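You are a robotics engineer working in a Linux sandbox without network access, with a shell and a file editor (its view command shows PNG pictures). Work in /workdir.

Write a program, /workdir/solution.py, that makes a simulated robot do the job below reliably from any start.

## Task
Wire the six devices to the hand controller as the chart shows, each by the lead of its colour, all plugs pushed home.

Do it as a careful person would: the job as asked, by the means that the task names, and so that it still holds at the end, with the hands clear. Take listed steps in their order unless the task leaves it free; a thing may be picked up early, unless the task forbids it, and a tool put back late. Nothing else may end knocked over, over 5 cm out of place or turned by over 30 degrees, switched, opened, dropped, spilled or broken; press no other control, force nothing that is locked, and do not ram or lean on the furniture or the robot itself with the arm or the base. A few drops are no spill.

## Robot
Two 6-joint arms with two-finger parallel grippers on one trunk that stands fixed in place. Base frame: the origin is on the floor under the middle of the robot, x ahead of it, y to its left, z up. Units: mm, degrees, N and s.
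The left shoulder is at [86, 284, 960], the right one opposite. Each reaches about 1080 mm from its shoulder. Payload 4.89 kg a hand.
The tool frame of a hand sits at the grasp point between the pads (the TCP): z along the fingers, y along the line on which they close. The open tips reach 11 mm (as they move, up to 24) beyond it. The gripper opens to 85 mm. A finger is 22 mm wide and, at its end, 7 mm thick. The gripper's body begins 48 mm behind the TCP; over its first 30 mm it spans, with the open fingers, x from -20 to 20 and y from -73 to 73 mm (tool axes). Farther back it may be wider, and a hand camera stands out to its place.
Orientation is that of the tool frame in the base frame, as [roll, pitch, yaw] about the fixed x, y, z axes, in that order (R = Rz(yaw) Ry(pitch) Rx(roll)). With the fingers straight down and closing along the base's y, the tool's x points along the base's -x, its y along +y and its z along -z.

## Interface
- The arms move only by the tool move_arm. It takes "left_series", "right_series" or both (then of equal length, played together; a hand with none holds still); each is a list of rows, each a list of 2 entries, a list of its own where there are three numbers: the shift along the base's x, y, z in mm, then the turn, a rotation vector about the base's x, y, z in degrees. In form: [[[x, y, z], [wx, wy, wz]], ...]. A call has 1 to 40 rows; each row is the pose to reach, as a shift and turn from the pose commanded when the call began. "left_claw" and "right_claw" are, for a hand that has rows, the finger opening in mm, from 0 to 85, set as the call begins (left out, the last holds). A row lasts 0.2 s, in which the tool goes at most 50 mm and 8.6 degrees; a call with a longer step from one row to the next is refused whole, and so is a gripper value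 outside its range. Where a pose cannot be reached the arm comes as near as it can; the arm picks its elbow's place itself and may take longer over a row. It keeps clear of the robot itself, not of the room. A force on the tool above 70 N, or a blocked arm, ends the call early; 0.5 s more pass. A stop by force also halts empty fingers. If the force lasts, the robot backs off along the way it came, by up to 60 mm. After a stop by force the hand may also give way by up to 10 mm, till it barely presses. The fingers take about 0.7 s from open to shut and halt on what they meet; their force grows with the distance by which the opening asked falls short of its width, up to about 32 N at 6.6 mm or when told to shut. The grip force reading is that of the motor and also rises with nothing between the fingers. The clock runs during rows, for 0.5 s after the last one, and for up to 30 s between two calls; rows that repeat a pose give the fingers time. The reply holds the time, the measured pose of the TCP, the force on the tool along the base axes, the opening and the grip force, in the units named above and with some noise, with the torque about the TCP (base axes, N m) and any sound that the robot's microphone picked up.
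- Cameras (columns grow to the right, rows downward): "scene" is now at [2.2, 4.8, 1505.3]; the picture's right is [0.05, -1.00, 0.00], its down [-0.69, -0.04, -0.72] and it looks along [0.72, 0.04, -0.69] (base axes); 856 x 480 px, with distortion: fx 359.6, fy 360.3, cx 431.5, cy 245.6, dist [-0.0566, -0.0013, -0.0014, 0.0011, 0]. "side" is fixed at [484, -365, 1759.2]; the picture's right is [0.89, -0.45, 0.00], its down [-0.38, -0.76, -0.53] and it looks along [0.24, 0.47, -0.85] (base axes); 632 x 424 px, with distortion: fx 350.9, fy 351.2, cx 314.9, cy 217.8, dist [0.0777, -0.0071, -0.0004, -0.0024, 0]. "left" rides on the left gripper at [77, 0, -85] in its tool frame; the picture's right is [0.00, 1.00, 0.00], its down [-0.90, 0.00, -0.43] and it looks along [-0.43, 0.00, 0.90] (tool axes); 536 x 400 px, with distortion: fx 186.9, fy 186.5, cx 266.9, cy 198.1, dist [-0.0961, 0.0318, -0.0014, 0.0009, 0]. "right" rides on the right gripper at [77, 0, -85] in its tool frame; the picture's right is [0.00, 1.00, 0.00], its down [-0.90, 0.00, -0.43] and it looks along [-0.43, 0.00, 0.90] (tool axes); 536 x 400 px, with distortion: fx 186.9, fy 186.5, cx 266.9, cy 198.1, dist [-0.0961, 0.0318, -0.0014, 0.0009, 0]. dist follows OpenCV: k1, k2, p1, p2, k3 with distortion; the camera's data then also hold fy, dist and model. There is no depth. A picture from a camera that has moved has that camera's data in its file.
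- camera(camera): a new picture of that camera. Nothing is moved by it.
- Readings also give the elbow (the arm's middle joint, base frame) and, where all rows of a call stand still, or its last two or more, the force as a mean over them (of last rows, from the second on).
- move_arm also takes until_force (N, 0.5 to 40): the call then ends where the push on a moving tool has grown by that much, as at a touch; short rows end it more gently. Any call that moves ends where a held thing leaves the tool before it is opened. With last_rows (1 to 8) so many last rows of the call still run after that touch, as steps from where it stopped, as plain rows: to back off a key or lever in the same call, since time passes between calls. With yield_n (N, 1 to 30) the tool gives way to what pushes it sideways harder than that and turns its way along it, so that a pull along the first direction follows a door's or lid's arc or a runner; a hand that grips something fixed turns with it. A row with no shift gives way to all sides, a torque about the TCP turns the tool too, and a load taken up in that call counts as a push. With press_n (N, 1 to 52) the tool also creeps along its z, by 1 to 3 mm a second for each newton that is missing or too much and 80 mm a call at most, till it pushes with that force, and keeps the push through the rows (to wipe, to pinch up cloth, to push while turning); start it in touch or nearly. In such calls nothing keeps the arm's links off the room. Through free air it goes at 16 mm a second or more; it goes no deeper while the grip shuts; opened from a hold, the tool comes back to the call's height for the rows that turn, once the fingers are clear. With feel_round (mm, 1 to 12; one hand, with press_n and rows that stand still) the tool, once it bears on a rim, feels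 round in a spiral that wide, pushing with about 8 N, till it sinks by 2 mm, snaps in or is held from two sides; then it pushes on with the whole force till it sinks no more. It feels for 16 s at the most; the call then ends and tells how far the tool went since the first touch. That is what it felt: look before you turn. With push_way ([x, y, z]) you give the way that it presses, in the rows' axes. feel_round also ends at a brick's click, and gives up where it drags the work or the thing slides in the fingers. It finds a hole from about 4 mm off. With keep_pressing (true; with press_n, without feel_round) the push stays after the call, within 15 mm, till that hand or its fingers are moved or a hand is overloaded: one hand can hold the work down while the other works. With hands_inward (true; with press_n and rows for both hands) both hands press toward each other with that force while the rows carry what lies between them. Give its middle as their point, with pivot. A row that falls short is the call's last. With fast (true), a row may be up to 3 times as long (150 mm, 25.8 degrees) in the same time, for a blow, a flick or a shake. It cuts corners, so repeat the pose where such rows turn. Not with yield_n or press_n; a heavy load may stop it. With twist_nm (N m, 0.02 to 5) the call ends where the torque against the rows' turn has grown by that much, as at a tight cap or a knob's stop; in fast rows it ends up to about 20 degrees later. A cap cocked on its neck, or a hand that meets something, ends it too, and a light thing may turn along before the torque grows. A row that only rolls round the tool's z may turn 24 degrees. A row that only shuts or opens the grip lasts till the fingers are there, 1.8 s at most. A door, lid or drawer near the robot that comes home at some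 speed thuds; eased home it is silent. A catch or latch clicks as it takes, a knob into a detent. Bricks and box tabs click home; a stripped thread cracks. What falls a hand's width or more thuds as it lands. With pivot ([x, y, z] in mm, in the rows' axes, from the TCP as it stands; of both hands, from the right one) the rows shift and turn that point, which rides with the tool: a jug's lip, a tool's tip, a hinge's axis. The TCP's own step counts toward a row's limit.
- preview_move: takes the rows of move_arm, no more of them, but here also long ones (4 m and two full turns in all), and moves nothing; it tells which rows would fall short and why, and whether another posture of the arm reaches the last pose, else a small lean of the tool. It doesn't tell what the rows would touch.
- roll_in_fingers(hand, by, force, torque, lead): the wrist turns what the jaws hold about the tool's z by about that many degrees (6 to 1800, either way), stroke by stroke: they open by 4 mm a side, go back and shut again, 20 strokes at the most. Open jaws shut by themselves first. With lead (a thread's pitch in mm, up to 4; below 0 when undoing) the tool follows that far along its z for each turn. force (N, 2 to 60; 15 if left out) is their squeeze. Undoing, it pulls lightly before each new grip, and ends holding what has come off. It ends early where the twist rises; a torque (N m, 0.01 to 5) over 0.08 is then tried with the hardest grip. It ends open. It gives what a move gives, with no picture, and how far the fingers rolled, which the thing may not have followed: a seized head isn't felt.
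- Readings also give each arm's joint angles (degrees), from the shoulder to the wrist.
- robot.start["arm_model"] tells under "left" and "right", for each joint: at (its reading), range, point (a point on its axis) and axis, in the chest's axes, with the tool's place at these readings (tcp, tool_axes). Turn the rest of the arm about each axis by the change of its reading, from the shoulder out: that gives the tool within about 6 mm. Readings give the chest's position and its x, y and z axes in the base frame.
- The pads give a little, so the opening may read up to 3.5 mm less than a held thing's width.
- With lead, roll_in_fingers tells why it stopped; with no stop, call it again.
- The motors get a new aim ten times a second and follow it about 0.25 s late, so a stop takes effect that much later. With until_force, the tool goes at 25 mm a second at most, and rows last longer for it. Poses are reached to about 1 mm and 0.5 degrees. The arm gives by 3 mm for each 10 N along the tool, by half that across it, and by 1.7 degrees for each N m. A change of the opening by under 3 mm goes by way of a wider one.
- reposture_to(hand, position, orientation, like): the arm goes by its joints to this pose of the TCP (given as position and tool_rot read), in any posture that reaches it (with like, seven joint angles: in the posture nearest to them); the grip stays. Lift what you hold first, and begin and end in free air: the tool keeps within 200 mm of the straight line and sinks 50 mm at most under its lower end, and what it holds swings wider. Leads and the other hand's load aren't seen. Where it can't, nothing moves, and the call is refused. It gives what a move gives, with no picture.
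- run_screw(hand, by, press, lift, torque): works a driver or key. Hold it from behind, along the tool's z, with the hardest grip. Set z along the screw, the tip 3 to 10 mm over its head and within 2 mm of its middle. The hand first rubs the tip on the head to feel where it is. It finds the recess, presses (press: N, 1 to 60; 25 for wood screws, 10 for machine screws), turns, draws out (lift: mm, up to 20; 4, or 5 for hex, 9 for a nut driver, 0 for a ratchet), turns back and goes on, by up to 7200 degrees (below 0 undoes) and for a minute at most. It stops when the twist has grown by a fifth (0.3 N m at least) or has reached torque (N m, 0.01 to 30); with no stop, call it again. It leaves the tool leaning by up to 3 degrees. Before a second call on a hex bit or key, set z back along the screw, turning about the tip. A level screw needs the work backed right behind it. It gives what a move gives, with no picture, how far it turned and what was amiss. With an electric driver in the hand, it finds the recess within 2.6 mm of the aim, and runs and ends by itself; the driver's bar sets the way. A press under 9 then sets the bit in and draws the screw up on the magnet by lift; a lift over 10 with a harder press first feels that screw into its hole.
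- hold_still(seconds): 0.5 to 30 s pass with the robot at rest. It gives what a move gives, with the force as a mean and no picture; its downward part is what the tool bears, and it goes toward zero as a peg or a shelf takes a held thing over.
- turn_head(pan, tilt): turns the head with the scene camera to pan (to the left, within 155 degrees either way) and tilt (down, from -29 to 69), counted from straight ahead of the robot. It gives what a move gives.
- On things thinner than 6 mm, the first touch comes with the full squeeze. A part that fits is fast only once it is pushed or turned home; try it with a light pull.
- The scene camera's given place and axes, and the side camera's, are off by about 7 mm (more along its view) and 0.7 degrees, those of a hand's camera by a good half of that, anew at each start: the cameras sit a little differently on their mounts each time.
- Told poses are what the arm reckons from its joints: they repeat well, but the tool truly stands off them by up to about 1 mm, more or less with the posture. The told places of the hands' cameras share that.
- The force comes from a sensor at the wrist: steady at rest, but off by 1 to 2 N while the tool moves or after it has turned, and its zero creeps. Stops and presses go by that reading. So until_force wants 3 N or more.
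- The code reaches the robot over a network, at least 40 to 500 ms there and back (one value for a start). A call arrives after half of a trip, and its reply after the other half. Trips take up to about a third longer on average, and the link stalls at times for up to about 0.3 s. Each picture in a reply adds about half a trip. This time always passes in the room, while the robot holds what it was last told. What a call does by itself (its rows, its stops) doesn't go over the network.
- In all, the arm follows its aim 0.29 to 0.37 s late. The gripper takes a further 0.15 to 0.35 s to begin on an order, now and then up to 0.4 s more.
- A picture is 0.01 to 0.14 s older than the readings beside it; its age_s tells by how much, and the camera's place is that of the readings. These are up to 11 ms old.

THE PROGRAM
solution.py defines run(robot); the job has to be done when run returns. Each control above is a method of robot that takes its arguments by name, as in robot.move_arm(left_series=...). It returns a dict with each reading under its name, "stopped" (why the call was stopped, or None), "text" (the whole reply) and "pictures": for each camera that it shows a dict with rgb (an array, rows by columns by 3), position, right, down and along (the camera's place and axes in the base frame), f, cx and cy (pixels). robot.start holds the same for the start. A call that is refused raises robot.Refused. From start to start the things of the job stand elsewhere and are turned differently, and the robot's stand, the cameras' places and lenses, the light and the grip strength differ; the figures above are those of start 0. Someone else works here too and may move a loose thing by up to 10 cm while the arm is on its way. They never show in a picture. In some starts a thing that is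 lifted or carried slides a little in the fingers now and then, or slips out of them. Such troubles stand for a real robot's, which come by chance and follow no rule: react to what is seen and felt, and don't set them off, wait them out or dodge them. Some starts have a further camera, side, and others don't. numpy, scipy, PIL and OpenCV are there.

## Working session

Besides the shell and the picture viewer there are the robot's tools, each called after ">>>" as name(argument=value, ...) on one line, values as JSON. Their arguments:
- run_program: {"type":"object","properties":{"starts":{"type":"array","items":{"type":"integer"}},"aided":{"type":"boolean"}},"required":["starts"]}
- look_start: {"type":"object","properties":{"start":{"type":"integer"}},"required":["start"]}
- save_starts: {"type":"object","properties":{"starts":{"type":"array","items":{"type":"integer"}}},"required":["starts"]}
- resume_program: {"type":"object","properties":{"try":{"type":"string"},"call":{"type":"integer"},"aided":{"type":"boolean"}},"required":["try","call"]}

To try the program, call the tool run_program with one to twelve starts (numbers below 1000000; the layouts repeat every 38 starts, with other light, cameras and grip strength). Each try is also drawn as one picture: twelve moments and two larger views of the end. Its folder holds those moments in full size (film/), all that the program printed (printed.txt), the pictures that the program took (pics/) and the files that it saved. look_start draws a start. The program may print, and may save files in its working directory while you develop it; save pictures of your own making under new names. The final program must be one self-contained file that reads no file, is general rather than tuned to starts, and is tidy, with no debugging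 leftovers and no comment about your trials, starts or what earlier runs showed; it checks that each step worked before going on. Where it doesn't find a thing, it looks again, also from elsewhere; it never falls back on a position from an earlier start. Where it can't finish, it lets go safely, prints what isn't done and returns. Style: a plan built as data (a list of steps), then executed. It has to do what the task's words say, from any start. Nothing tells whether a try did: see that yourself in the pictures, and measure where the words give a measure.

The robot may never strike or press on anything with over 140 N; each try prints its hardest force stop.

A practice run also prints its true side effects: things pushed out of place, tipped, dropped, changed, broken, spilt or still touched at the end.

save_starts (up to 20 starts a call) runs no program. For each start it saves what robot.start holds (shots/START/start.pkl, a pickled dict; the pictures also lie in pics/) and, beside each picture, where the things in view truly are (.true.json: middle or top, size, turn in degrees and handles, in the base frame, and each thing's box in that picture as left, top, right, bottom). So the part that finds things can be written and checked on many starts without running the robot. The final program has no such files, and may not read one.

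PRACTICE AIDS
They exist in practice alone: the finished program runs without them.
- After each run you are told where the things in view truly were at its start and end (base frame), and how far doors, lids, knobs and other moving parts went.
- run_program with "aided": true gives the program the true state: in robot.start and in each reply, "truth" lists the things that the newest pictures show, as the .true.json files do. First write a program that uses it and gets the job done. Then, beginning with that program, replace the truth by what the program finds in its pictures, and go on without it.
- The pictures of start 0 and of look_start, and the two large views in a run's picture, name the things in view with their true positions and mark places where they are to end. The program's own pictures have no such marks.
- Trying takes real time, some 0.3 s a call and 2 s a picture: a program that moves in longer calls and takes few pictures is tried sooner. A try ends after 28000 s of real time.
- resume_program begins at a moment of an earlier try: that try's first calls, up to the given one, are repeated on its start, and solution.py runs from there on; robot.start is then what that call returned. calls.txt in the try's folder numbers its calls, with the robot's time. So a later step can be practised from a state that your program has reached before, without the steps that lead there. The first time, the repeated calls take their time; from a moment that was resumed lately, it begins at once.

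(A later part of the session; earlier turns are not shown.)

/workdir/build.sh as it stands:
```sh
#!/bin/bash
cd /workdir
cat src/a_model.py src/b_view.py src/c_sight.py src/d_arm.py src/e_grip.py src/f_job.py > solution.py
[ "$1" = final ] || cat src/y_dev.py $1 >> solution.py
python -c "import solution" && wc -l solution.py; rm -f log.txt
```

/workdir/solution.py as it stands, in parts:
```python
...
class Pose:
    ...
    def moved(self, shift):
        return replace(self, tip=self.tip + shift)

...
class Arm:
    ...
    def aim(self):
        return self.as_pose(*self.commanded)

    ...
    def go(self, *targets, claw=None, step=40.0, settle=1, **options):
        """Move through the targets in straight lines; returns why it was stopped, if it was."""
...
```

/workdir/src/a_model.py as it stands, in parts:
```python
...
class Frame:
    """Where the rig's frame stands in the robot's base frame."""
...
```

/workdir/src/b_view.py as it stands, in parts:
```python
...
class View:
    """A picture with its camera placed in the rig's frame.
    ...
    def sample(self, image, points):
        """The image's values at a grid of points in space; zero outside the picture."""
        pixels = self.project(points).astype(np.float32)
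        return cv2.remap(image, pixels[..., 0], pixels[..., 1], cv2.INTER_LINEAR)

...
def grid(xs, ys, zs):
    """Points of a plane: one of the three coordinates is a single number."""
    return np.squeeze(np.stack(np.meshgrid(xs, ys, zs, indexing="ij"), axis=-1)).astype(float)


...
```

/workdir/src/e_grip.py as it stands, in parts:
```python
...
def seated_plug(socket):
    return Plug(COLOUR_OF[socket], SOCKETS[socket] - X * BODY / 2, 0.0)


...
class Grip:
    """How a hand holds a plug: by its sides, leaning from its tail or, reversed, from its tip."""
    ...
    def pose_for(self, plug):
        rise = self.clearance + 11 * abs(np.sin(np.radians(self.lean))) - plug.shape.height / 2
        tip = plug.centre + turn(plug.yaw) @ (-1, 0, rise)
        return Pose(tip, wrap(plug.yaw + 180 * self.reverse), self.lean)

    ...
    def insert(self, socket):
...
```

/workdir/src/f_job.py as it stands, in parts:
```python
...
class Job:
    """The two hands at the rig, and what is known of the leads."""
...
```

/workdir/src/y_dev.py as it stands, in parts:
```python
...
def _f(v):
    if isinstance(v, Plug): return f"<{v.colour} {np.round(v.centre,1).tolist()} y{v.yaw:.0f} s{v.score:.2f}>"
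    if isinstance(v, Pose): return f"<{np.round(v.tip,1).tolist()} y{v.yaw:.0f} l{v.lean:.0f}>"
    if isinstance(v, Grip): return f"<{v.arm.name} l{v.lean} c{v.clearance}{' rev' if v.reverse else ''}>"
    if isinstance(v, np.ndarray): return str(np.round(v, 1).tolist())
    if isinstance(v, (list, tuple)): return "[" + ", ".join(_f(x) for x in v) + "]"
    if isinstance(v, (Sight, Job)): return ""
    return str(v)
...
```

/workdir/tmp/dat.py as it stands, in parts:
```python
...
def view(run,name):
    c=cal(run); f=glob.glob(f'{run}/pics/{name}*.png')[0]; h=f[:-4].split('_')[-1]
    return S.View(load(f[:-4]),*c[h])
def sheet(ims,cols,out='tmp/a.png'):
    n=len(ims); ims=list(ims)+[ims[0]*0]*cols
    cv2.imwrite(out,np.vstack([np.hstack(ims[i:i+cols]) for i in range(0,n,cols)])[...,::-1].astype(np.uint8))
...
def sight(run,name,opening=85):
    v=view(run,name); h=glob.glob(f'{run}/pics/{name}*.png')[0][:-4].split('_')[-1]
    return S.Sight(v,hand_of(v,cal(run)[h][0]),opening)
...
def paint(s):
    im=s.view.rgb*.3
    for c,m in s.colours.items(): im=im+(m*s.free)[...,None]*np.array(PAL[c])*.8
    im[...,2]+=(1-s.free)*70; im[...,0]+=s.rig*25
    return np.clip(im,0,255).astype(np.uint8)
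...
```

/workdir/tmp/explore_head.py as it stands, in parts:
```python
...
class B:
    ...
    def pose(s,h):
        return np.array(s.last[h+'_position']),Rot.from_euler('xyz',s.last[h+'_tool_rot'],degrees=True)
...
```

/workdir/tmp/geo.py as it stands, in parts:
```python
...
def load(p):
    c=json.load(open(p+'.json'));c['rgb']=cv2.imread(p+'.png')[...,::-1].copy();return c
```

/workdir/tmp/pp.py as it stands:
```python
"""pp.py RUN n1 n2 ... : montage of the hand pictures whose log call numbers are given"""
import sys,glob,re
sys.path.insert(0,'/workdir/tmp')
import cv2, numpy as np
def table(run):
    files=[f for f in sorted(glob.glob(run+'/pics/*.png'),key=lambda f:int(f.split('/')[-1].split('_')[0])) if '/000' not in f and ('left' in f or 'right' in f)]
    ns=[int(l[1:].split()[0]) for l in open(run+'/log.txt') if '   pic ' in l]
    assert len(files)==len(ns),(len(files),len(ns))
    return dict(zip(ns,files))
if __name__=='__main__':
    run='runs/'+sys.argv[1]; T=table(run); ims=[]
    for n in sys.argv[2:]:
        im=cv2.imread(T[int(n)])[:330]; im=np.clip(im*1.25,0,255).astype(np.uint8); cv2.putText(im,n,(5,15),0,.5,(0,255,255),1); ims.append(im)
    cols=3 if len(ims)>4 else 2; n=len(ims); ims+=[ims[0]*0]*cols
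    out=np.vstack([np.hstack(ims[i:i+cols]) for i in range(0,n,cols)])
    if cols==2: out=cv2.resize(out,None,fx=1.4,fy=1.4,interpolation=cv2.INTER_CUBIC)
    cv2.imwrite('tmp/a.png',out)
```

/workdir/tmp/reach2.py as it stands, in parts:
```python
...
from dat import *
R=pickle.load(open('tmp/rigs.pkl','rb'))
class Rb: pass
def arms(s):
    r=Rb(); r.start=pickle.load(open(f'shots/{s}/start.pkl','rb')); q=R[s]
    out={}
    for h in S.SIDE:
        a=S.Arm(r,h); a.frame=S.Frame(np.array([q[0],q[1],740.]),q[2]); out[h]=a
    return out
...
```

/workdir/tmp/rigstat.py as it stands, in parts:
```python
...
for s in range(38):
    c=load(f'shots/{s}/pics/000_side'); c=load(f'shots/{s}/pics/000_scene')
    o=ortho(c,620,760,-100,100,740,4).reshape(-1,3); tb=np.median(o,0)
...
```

```bash
cd /workdir && for s in 0 1 2 8 28 34; do grep -A4 -E "> examine .*<(white|black)" runs/010_start$s/log.txt | grep -E "true|< exam|!! exam|pic" | cut -c1-120 | sed "s/^/$s /" | grep -v pic; done; sed -n '/FORCE SENSOR/,/PALM CAM/p' runs/010_start28/log.txt | cut -c1-170 | head -40
```

```text
0 [227 480]       true white [112.0, 466.3, 4.9] -14.9 [17.0, 11.0, 49.0]
0 [227 480] < examine [<white [110.8, 465.4, 5.5] y-15 s0.80>, ]
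0 [246 527]       true white [-89.2, 296.7, 4.9] 83.1 [17.0, 11.0, 49.0]
0 [246 527] < examine [<white [-90.1, 294.3, 5.5] y83 s0.80>, ]
1 [054 89]       true black [-12.8, -269.8, 4.2] 9.9 [17.0, 11.0, 49.0]
1 [054 89] < examine [<black [-15.1, -269.5, 5.5] y10 s0.91>, ]
1 [217 463]       true white [17.2, 478.7, 4.4] -24.0 [17.0, 11.0, 49.0]
1 [217 463] < examine [<white [16.7, 478.7, 5.5] y-24 s0.60>, ]
2 [224 436]       true white [-8.0, 411.1, 4.6] -11.9 [17.0, 11.0, 49.0]
2 [224 436] < examine [<white [-8.2, 409.8, 5.5] y-12 s0.58>, ]
2 [253 494]       true white [-106.1, 40.9, 7.6] -12.9 [17.0, 11.0, 49.0]
2 [253 494] !! examine the white plug is not where it was seen
2 [258 501]       true white [-106.1, 40.9, 7.6] -12.9 [17.0, 11.0, 49.0]
2 [258 501] < examine [<white [-106.0, 40.1, 5.5] y-13 s0.60>, ]
2 [277 544]       true white [-73.0, 280.5, 5.6] 69.1 [17.0, 11.0, 49.0]
2 [277 544] < examine [<white [-72.8, 279.1, 5.5] y69 s0.75>, ]
8 [054 86]       true black [186.7, -344.3, 4.4] -12.9 [17.0, 11.0, 49.0]
8 [054 86] < examine [<black [185.4, -343.6, 5.5] y-13 s0.90>, ]
8 [073 132]       true black [-67.2, -221.3, 4.4] -97.9 [17.0, 11.0, 49.0]
8 [073 132] < examine [<black [-63.0, -208.1, 5.5] y75 s0.73>, ]
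8 [248 519]       true white [27.8, 471.9, 4.7] -30.9 [17.0, 11.0, 49.0]
8 [248 519] !! examine the white plug is not where it was seen
8 [253 527]       true white [27.8, 471.9, 4.7] -30.9 [17.0, 11.0, 49.0]
8 [253 527] !! examine the white plug is not where it was seen
8 [258 535]       true white [27.8, 471.9, 4.7] -30.9 [17.0, 11.0, 49.0]
8 [258 535] !! examine the white plug is not where it was seen
8 [263 543]       true white [27.8, 471.9, 4.7] -30.9 [17.0, 11.0, 49.0]
8 [263 543] !! examine the white plug is not where it was seen
8 [268 552]       true white [27.8, 471.9, 4.7] -30.9 [17.0, 11.0, 49.0]
8 [268 552] !! examine the white plug is not where it was seen
8 [273 560]       true white [27.8, 471.9, 4.7] -30.9 [17.0, 11.0, 49.0]
8 [273 560] !! examine the white plug is not where it was seen
28 [054 86]       true black [56.7, -263.3, 5.0] 2.0 [17.0, 11.0, 49.0]
28 [054 86] < examine [<black [54.2, -263.4, 5.5] y3 s0.86>, ]
28 [073 130]       true black [-67.7, -187.8, 5.0] -70.0 [17.0, 11.0, 49.0]
28 [073 130] < examine [<black [-68.5, -184.7, 5.5] y-74 s0.88>, ]
28 [222 456]       true white [-64.1, 437.0, 4.4] 37.9 [17.0, 11.0, 49.0]
28 [222 456] < examine [<white [-65.6, 435.9, 5.5] y37 s0.81>, ]
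28 [241 502]       true white [-64.5, 294.2, 4.4] 71.9 [17.0, 11.0, 49.0]
28 [241 502] < examine [<white [-65.7, 293.9, 5.5] y72 s0.75>, ]
34 [054 82]       true black [-70.8, -244.1, 3.4] -12.9 [17.0, 11.0, 49.0]
34 [054 82] < examine [<black [-71.9, -244.1, 5.5] y-13 s0.91>, ]
34 [076 133]       true black [-104.8, 67.4, 7.3] 5.2 [17.0, 11.0, 49.0]
34 [076 133] < examine [<black [-104.2, 67.7, 5.5] y7 s0.86>, ]
34 [085 148]       true black [-91.8, 56.5, 7.3] 11.2 [17.0, 11.0, 49.0]
34 [085 148] < examine [<black [-91.6, 57.3, 5.5] y12 s0.84>, ]
34 [104 193]       true black [-147.3, 400.7, 5.3] 90.2 [17.0, 11.0, 49.0]
34 [104 193] < examine [<black [-146.5, 398.4, 5.5] y90 s0.86>, ]
34 [278 570]       true white [70.1, 452.0, 4.3] 18.2 [17.0, 11.0, 49.0]
34 [278 570] < examine [<white [70.8, 451.3, 5.5] y18 s0.78>, ]
34 [315 644]       true white [-130.7, 23.2, 8.3] -11.8 [17.0, 11.0, 49.0]
34 [315 644] !! examine the white plug is not where it was seen
34 [338 686]       true white [-130.7, 23.2, 8.3] -11.8 [17.0, 11.0, 49.0]
34 [338 686] !! examine the white plug is not where it was seen
34 [361 728]       true white [-130.7, 23.2, 8.3] -11.8 [17.0, 11.0, 49.0]
34 [361 728] !! examine the white plug is not where it was seen
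34 [384 770]       true white [-130.7, 23.2, 8.3] -11.8 [17.0, 11.0, 49.0]
34 [384 770] !! examine the white plug is not where it was seen
34 [407 812]       true white [-130.7, 23.2, 8.3] -11.8 [17.0, 11.0, 49.0]
34 [407 812] !! examine the white plug is not where it was seen
[206 431] > connect  FORCE SENSOR
[206 431] > find  blue
[209 435]    pic left <[-49.5, 375.5, 174.8] y0 l5> w 85.1
[211 438]    pic left <[-39.9, 300.1, 174.8] y0 l5> w 85.1
[211 438] < find [<blue [-32.5, 99.0, 7.0] y-20 s0.74>]
[211 438] > examine <left l20 c1.5> <blue [-32.5, 99.0, 7.0] y-20 s0.74>
[212 441]    go l <[-33.0, 99.9, 65.3] y-20 l20> aim [-33.4, 99.4, 65.0] F [-0.1, -0.1, 0.9] w 29.7 {'claw': 30, 'settle': 2}  
[213 441]    pic left <[-33.0, 99.9, 65.3] y-20 l20> w 29.7
[213 441]       true blue [-13.4, 114.7, 31.4] -0.1 [16.0, 14.0, 53.0]
[213 441] !! examine the blue plug is not where it was seen
[213 441] > let_go 
[213 441] > find  blue
[216 446]    pic left <[-17.6, 99.7, 175.0] y-0 l5> w 85.1
[216 446]       true blue [-13.4, 114.7, 31.4] -0.1 [16.0, 14.0, 53.0]
[216 446] < find [<blue [63.1, 115.3, 7.0] y-10 s0.80>]
[216 446] > let_go 
[216 446] > find  blue
[218 448]    pic left <[78.3, 116.4, 174.9] y-0 l15> w 85.1
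[218 448] < find [<blue [41.2, 110.8, 7.0] y-7 s0.72>]
[218 448] > let_go 
[218 448] > connect  PALM CAMERA
```

```bash
cd /workdir && sed -n '/connect  FORCE$/,/connect  FORCE SENSOR/p' runs/010_start28/log.txt | cut -c1-190; python tmp/pp.py 010_start28 $(sed -n '/connect  FORCE$/,/connect  PALM CAM/p' runs/010_start28/log.txt | grep '   pic ' | sed 's/\[\([0-9]*\).*/\1/' | head -6); cp tmp/a.png tmp/b.png; python tmp/pp.py 010_start8 245 248 073 070
```

```text
[186 384] > connect  FORCE
[186 384] > find  blue
[190 392]    pic left <[80.0, 301.7, 175.2] y0 l16> w 85.1
[190 392]       true blue [96.9, 301.2, 9.4] 11.9 [16.0, 14.0, 53.0]
[190 392] < find [<blue [96.6, 301.0, 7.0] y13 s0.91>, <blue [43.7, 291.7, 7.0] y14 s0.81>]
[190 392] > examine <left l20 c1.5> <blue [43.7, 291.7, 7.0] y14 s0.81>
[191 395]    go l <[43.6, 292.0, 65.4] y13 l21> aim [42.8, 291.5, 65.0] F [0.1, -0.2, -0.9] w 29.7 {'claw': 30, 'settle': 2}  
[192 395]    pic left <[43.6, 292.0, 65.4] y13 l21> w 29.7
[192 395]       true blue [44.9, 292.2, 6.4] 14.9 [16.0, 14.0, 53.0]
[192 395] < examine [<blue [42.5, 291.6, 7.0] y15 s0.82>, ]
[192 395] > pick <left l20 c1.5> <blue [42.5, 291.6, 7.0] y15 s0.82>
[194 400]    go l <[41.9, 292.1, 5.7] y15 l21> aim [41.5, 291.3, 5.3] F [0.0, 0.1, -0.2] w 29.7 {'step': 4, 'settle': 2, 'until_force': 7}  
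[195 402]    go l <[41.9, 292.2, 5.8] y15 l21> aim [41.5, 291.3, 5.3] F [0.2, 0.2, 0.1] w 16.1 {'claw': 0, 'settle': 4}  
[195 402] > hoist <left l20 c1.5> [-70.0, 375.0, 0.0] FORCE
[198 411]    scene <[-69.5, 344.9, 450.3] y-90 l20>
[198 411]       true blue plug [-69.6, 340.7, 450.4]
[198 411]       true blue plug [-67.7, 283.7, 440.4]
[200 418] > insert <left l20 c1.5> FORCE
[202 425]    go l <[-34.4, 115.6, 30.3] y0 l21> aim [-35.0, 115.0, 30.3] F [0.2, -0.3, 0.7] w 16.1 {'step': 15, 'settle': 2}  
[203 425]    pic left <[-34.4, 115.6, 30.3] y0 l21> w 16.1
[203 425]       true blue [-31.4, 115.7, 31.4] -0.1 [16.0, 14.0, 53.0]
[204 428]    go l <[-16.3, 114.8, 30.7] y-0 l21> aim [-16.3, 114.8, 30.7] F [-2.2, 0.1, 2.0] w 16.1 {'step': 2, 'until_force': 17} the force on the tool changed by as much heard: snap
[205 430]    go l <[-16.2, 115.5, 30.3] y-0 l21> aim [-16.3, 114.8, 30.7] F [0.0, 0.1, -0.2] w 28.8 {'claw': 29.1, 'settle': 3}  
[206 431]    go l <[-26.7, 115.4, 58.4] y-0 l21> aim [-26.8, 114.8, 58.8] F [0.1, 0.3, -0.6] w 28.8 {'step': 15, 'settle': 0}  
[206 431] > connect  FORCE SENSORTraceback (most recent call last):
  File "/workdir/tmp/pp.py", line 13, in <module>
    im=cv2.imread(T[int(n)])[:330]; im=np.clip(im*1.25,0,255).astype(np.uint8); cv2.putText(im,n,(5,15),0,.5,(0,255,255),1); ims.append(im)
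                  ~^^^^^^^^
KeyError: 245
```

View /workdir/tmp/b.png

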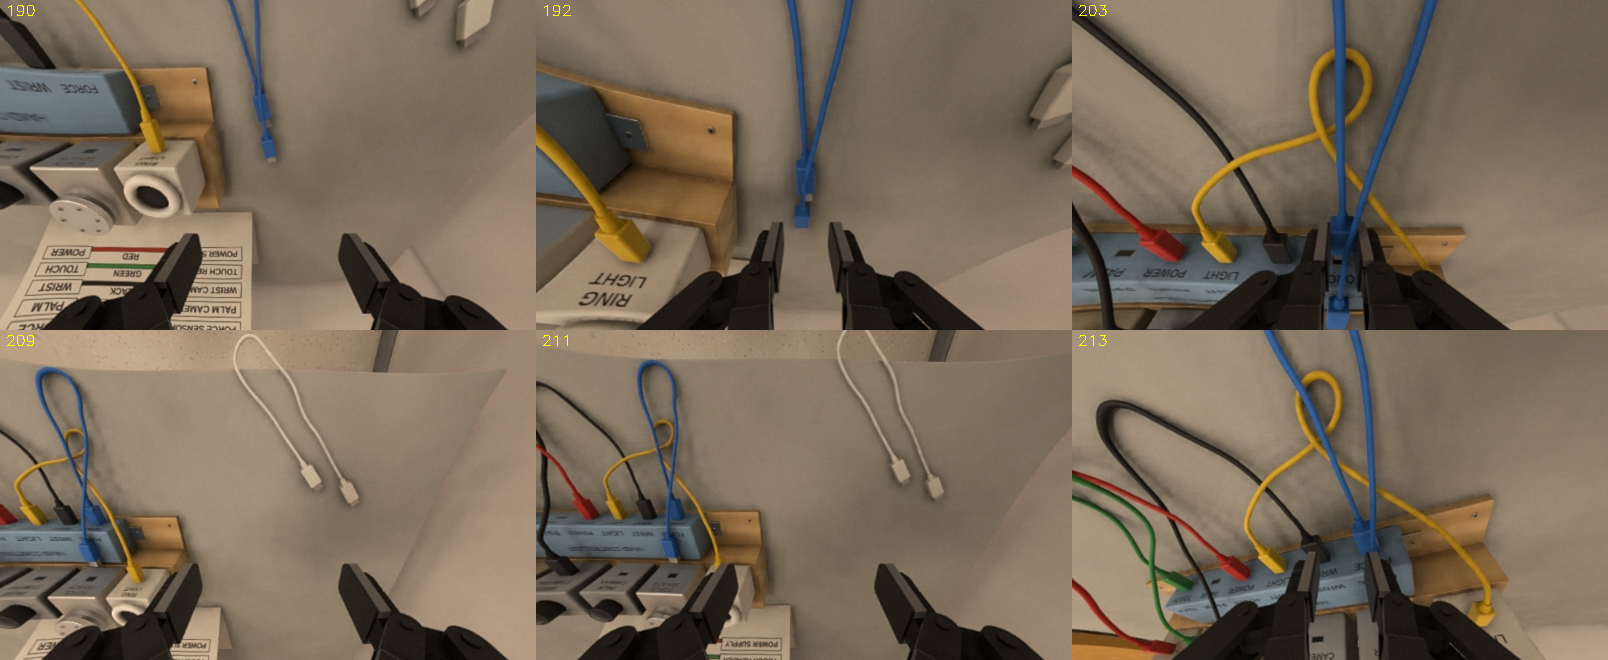

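```bash
cd /workdir && cat > tmp/cl.py <<'E'
import sys; sys.path.insert(0,'tmp')
from dat import *
from pp import table
ims=[];row2=[]
for a in sys.argv[1:]:
    r,n=a.split(':'); run='runs/'+r; f=table(run)[int(n)].split('/')[-1][:-4]
    s=sight(run,f,31)
    for L,im in ((ims,np.clip(s.view.rgb*1.2,0,255).astype(np.uint8)),(row2,paint(s))):
        L.append(cv2.resize(im[110:260,200:335],None,fx=2,fy=2,interpolation=cv2.INTER_CUBIC))
sheet(ims+row2,len(ims))
E
python tmp/cl.py 010_start8:248 010_start1:217 010_start2:224 010_start34:315 010_start0:227 010_start8:73
```

```text
(no output)
```

View /workdir/tmp/a.png

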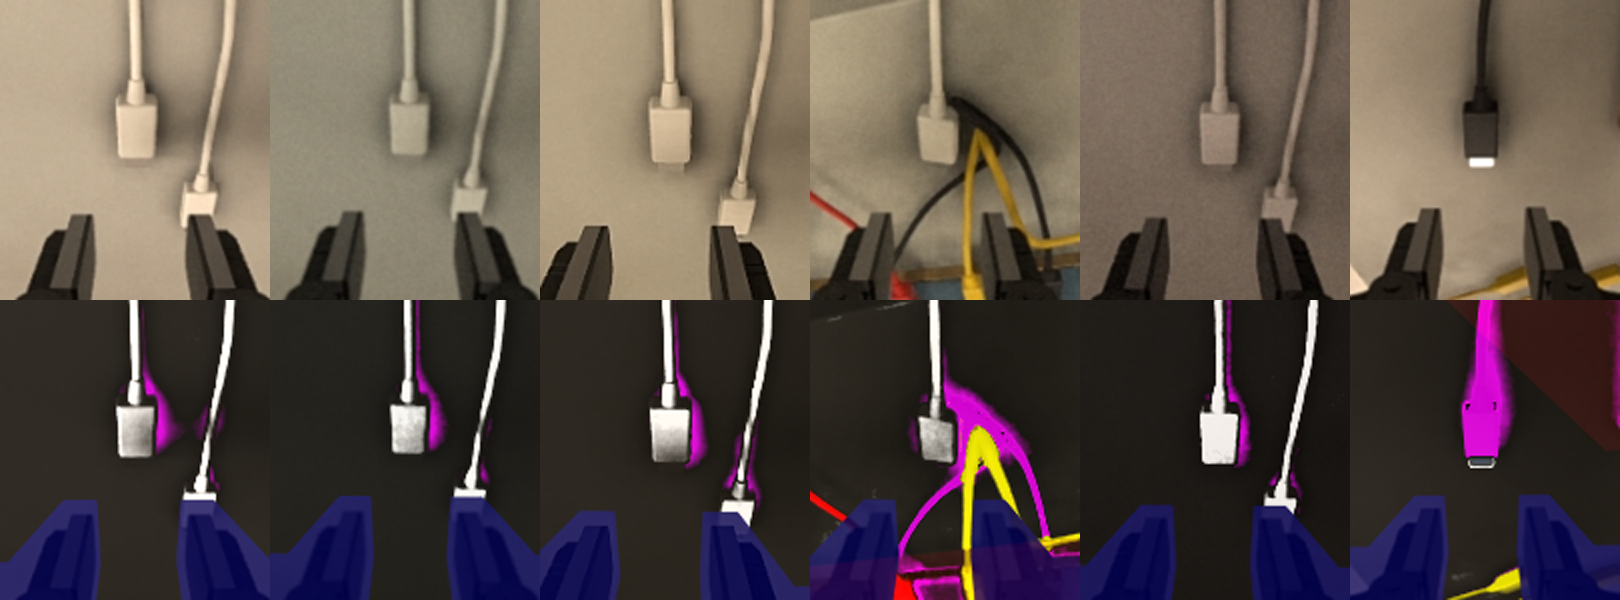

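```bash
cd /workdir && grep CAL runs/010_start34/log.txt; cat > src/z_exp.py <<'E'

def setup(robot, cal):
    job = Job(robot)
    for h, v in cal.items():
        a = job.arms[h]; a.frame = Frame(np.array(v[:3]), v[3]); a.mount = np.array(v[4:])
    return job
def show(a, tag):
    print(tag, _f(a.pose), "F", _f(a.force), "w", a.opening, (a.reply["stopped"] or "")[:100], a.heard, a.reply["clock"])
def _run(robot):
    job = setup(robot, {"left": CALL})
    a = job.arms["left"]; show(a, "start")
    T = pose(24, 190, 84.3, 0, 20)
    def err(tag): print(tag, _f(a.pose.tip - T.tip), round(a.pose.yaw, 2), round(a.pose.lean - 20, 2))
    for d in (X, -X/5, Y, -Y, Z, -Z):
        a.go(T.moved(-d * 15), step=8, settle=0); a.go(T, step=8, settle=2); err(_f(d))
        a.go(settle=5); err("    later")
    g = Grip(a, 20); home = g.pose_for(seated_plug("RING LIGHT"))
    for off in ((0, 3, 0), (0, 0, -3.5), (0, -2, 3)):
        a.go(home.moved(-X * 22 + off), step=5, settle=2)
        a.go(home.moved(X * 12 + off), step=2, until_force=8); show(a, "touch")
        a.go(settle=2, press_n=18, feel_round=5, push_way=(a.frame.axes @ X).tolist()); show(a, "feel"); print(a.reply["text"].splitlines()[-1][:250])
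        for k in range(3):
            a.go(a.aim.moved(-X * 1.5), settle=2); show(a, "  tug")
        a.go(home.moved(-X * 22), step=2, settle=2); show(a, "out")
E
python - <<'E'
import re
c=[l for l in open('/workdir/runs/010_start34/log.txt') if 'CAL left' in l][0].split('CAL left ')[1].strip()
s=open('/workdir/src/z_exp.py').read().replace('CALL',c); open('/workdir/src/z_exp.py','w').write(s)
E
./build.sh src/z_exp.py
```

```text
[019 26] CAL left [790.1000502987868, 49.36192851106523, 740.6778156228282, -0.16443044777884347, 3.455101315834514, 2.209816484740997, -2.938247167920428, -0.2038057712425976, 0.05779219080242988, -0.24190689885369504]
[043 64] CAL right [790.8603573624122, 48.84738438798477, 741.5862694277071, -0.13465818279938638, -0.47120596483716914, 1.7204983235829967, -1.1047721138654933, -0.16400431546704625, 0.12787960525075084, -0.3072362048766077]
1048 solution.py
```

>>> resume_program(try="010_start34", call=179)

```text
start 34: the program ran to its end; ended at 437 s after 40 calls; force stops 0; side effects: hc yellow lead b is still touched; picture: runs/011_start34/film.png
truly, at the start (base frame, mm): yellow lead middle [679.0, -317.0, 742.0]; yellow plug middle [767.0, -298.0, 746.0], turned -91.0 degrees; yellow plug middle [822.0, -333.0, 746.0], turned -91.0 degrees; blue lead middle [680.0, 382.0, 743.0]; blue plug middle [757.0, 336.0, 747.0], turned -108.0 degrees; blue plug middle [820.0, 351.0, 747.0], turned -108.0 degrees; white lead middle [768.0, 506.0, 744.0]; white plug middle [857.0, 505.0, 746.0], turned -75.0 degrees; white plug middle [902.0, 552.0, 745.0], turned -81.0 degrees; black lead middle [631.0, -195.0, 742.0]; black plug middle [719.0, -195.0, 745.0], turned -103.0 degrees; black plug middle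 [765.0, -240.0, 745.0], turned -103.0 degrees; green lead middle [786.0, 482.0, 744.0]; green plug middle [851.0, 422.0, 746.0], turned -120.0 degrees; green plug middle [918.0, 423.0, 746.0], turned -115.0 degrees; red lead middle [682.0, -387.0, 742.0]
truly, at the end (base frame, mm): yellow lead middle [707.0, 138.0, 803.0]; yellow plug middle [777.0, 73.0, 772.0], turned -90.0 degrees; yellow plug middle [823.0, 241.0, 825.0], turned -90.0 degrees; blue lead middle [680.0, 382.0, 743.0]; blue plug middle [757.0, 336.0, 747.0], turned -108.0 degrees; blue plug middle [820.0, 351.0, 747.0], turned -108.0 degrees; white lead middle [783.0, 476.0, 742.0]; white plug middle [867.0, 501.0, 745.0], turned -64.0 degrees; white plug middle [904.0, 548.0, 745.0], turned -67.0 degrees; black lead middle [710.0, 74.0, 778.0]; black plug middle [774.0, 118.0, 773.0], turned -90.0 degrees; black plug middle [838.0, 12.0, 825.0], turned -90.0 degrees; green lead middle [705.0, -39.0, 773.0]; green plug middle [777.0, -65.0, 772.0], turned -90.0 degrees; green plug middle [841.0, -64.0, 825.0], turned -90.0 degrees; red lead middle [682.0, -387.0, 742.0]
.2] -0.04 -0.1
[0.0, 0.0, 1.0] [0.1, -0.1, 0.0] -0.04 -0.1
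    later [0.1, -0.1, 0.0] -0.04 -0.1
[-0.0, -0.0, -1.0] [0.1, -0.4, -0.1] -0.04 -0.1
    later [0.1, -0.4, 0.0] -0.04 -0.1
touch <[30.6, 192.7, 84.2] y-0 l20> F [-1.6, -1.1, -0.8] w 12.0 stopped in row 6 (left hand): the force on the tool changed by as much as was asked; the commanded p  390.6
feel <[44.2, 189.5, 85.6] y-0 l17> F [-2.5, -0.3, -0.7] w 12.0 stopped in row 2 (left hand): it sank and bears again, or is held from two sides; the commanded pose heard: snap 397.8
stopped in row 2 (left hand): it sank and bears again, or is held from two sides; the commanded pose is now the measured one
  tug <[44.2, 189.5, 85.5] y-0 l17> F [1.9, 0.5, -1.7] w 12.0   399.1
  tug <[44.1, 189.5, 85.4] y-0 l18> F [5.3, 0.0, -1.3] w 12.0   400.5
  tug <[43.3, 189.5, 85.2] y-0 l18> F [8.6, -0.2, -2.5] w 12.0   401.8
out <[26.2, 189.8, 83.8] y-0 l20> F [-1.0, -0.0, -0.9] w 12.0  heard: pop 404.4
touch <[30.6, 189.9, 80.7] y0 l20> F [-0.5, -1.4, -0.7] w 12.0 stopped in row 6 (left hand): the force on the tool changed by as much as was asked; the commanded p  407.5
feel <[44.5, 189.1, 85.0] y1 l18> F [-0.8, 0.6, -0.5] w 12.0 stopped in row 2 (left hand): it sank and bears again, or is held from two sides; the commanded pose heard: snap 414.1
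stopped in row 2 (left hand): it sank and bears again, or is held from two sides; the commanded pose is now the measured one
  tug <[44.6, 189.0, 85.0] y0 l18> F [2.5, -0.6, -0.6] w 12.0   415.4
  tug <[44.5, 189.0, 84.9] y0 l18> F [5.3, 0.1, -1.4] w 12.0   416.8
  tug <[42.9, 189.3, 85.0] y0 l18> F [9.1, -0.7, -1.4] w 12.0   418.1
out <[25.9, 189.5, 84.6] y-0 l20> F [0.3, 0.1, -0.2] w 12.0  heard: pop 420.9
touch <[30.5, 187.8, 87.0] y0 l20> F [-1.7, -0.8, 0.9] w 12.0 stopped in row 6 (left hand): the force on the tool changed by as much as was asked; the commanded p  424.0
feel <[44.2, 189.1, 85.7] y0 l16> F [-2.2, -0.3, -0.2] w 12.0 stopped in row 2 (left hand): it sank and bears again, or is held from two sides; the commanded pose heard: snap 430.0
stopped in row 2 (left hand): it sank and bears again, or is held from two sides; the commanded pose is now the measured one
  tug <[44.2, 189.1, 85.6] y0 l17> F [2.6, 0.3, -0.1] w 12.0   431.3
  tug <[44.2, 189.0, 85.5] y0 l17> F [5.5, 0.0, -0.2] w 12.0   432.7
  tug <[43.7, 189.1, 85.3] y0 l17> F [10.5, -1.5, -2.2] w 12.0   434.1
out <[26.0, 190.2, 84.0] y0 l20> F [-0.7, -1.1, 0.0] w 12.0  heard: pop 436.6
clock 436.6 calls 40
```

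```bash
cd /workdir && head -13 runs/011_start34/printed.txt
```

```text
start <[28.3, 192.0, 84.1] y-0 l20> F [1.8, -1.6, 1.3] w 12.0   361.0
[1.0, 0.0, 0.0] [-0.5, 0.3, -0.6] -0.04 -0.1
    later [-0.6, 0.3, -0.6] -0.04 -0.1
[-0.2, -0.0, -0.0] [-0.5, -0.0, -0.4] -0.04 -0.1
    later [-0.5, 0.1, -0.4] -0.04 -0.1
[0.0, 1.0, 0.0] [0.2, -0.1, 0.1] -0.04 -0.1
    later [0.2, -0.1, 0.1] -0.04 -0.1
[-0.0, -1.0, -0.0] [0.2, -0.0, -0.2] -0.04 -0.1
    later [0.2, -0.0, -0.2] -0.04 -0.1
[0.0, 0.0, 1.0] [0.1, -0.1, 0.0] -0.04 -0.1
    later [0.1, -0.1, 0.0] -0.04 -0.1
[-0.0, -0.0, -1.0] [0.1, -0.4, -0.1] -0.04 -0.1
    later [0.1, -0.4, 0.0] -0.04 -0.1
```

```bash
cd /workdir && cat > tmp/edge.py <<'E'
import sys; sys.path.insert(0,'tmp')
from dat import *
R=pickle.load(open('tmp/rigs.pkl','rb')); ims=[]
for s in range(38):
    q=R[s]; fr=S.Frame(np.array([q[0],q[1],740.]),q[2]); v=S.View(load(f'shots/{s}/pics/000_scene'),fr)
    g=S.grid(np.arange(-100,-260,-2),np.arange(800,-800,-4),0)
    im=np.clip(v.sample(v.rgb,g)*1.3,0,255).astype(np.uint8)
    for x in (-150,-200): im[(-100-x)//2,::6]=(255,0,0)
    for y in (-600,0,600): im[::4,(800-y)//4]=(0,255,0)
    cv2.putText(im,str(s),(2,14),0,.5,(255,255,0),1); ims.append(im)
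sheet(ims,4)
E
python tmp/edge.py
```

```text
(no output)
```

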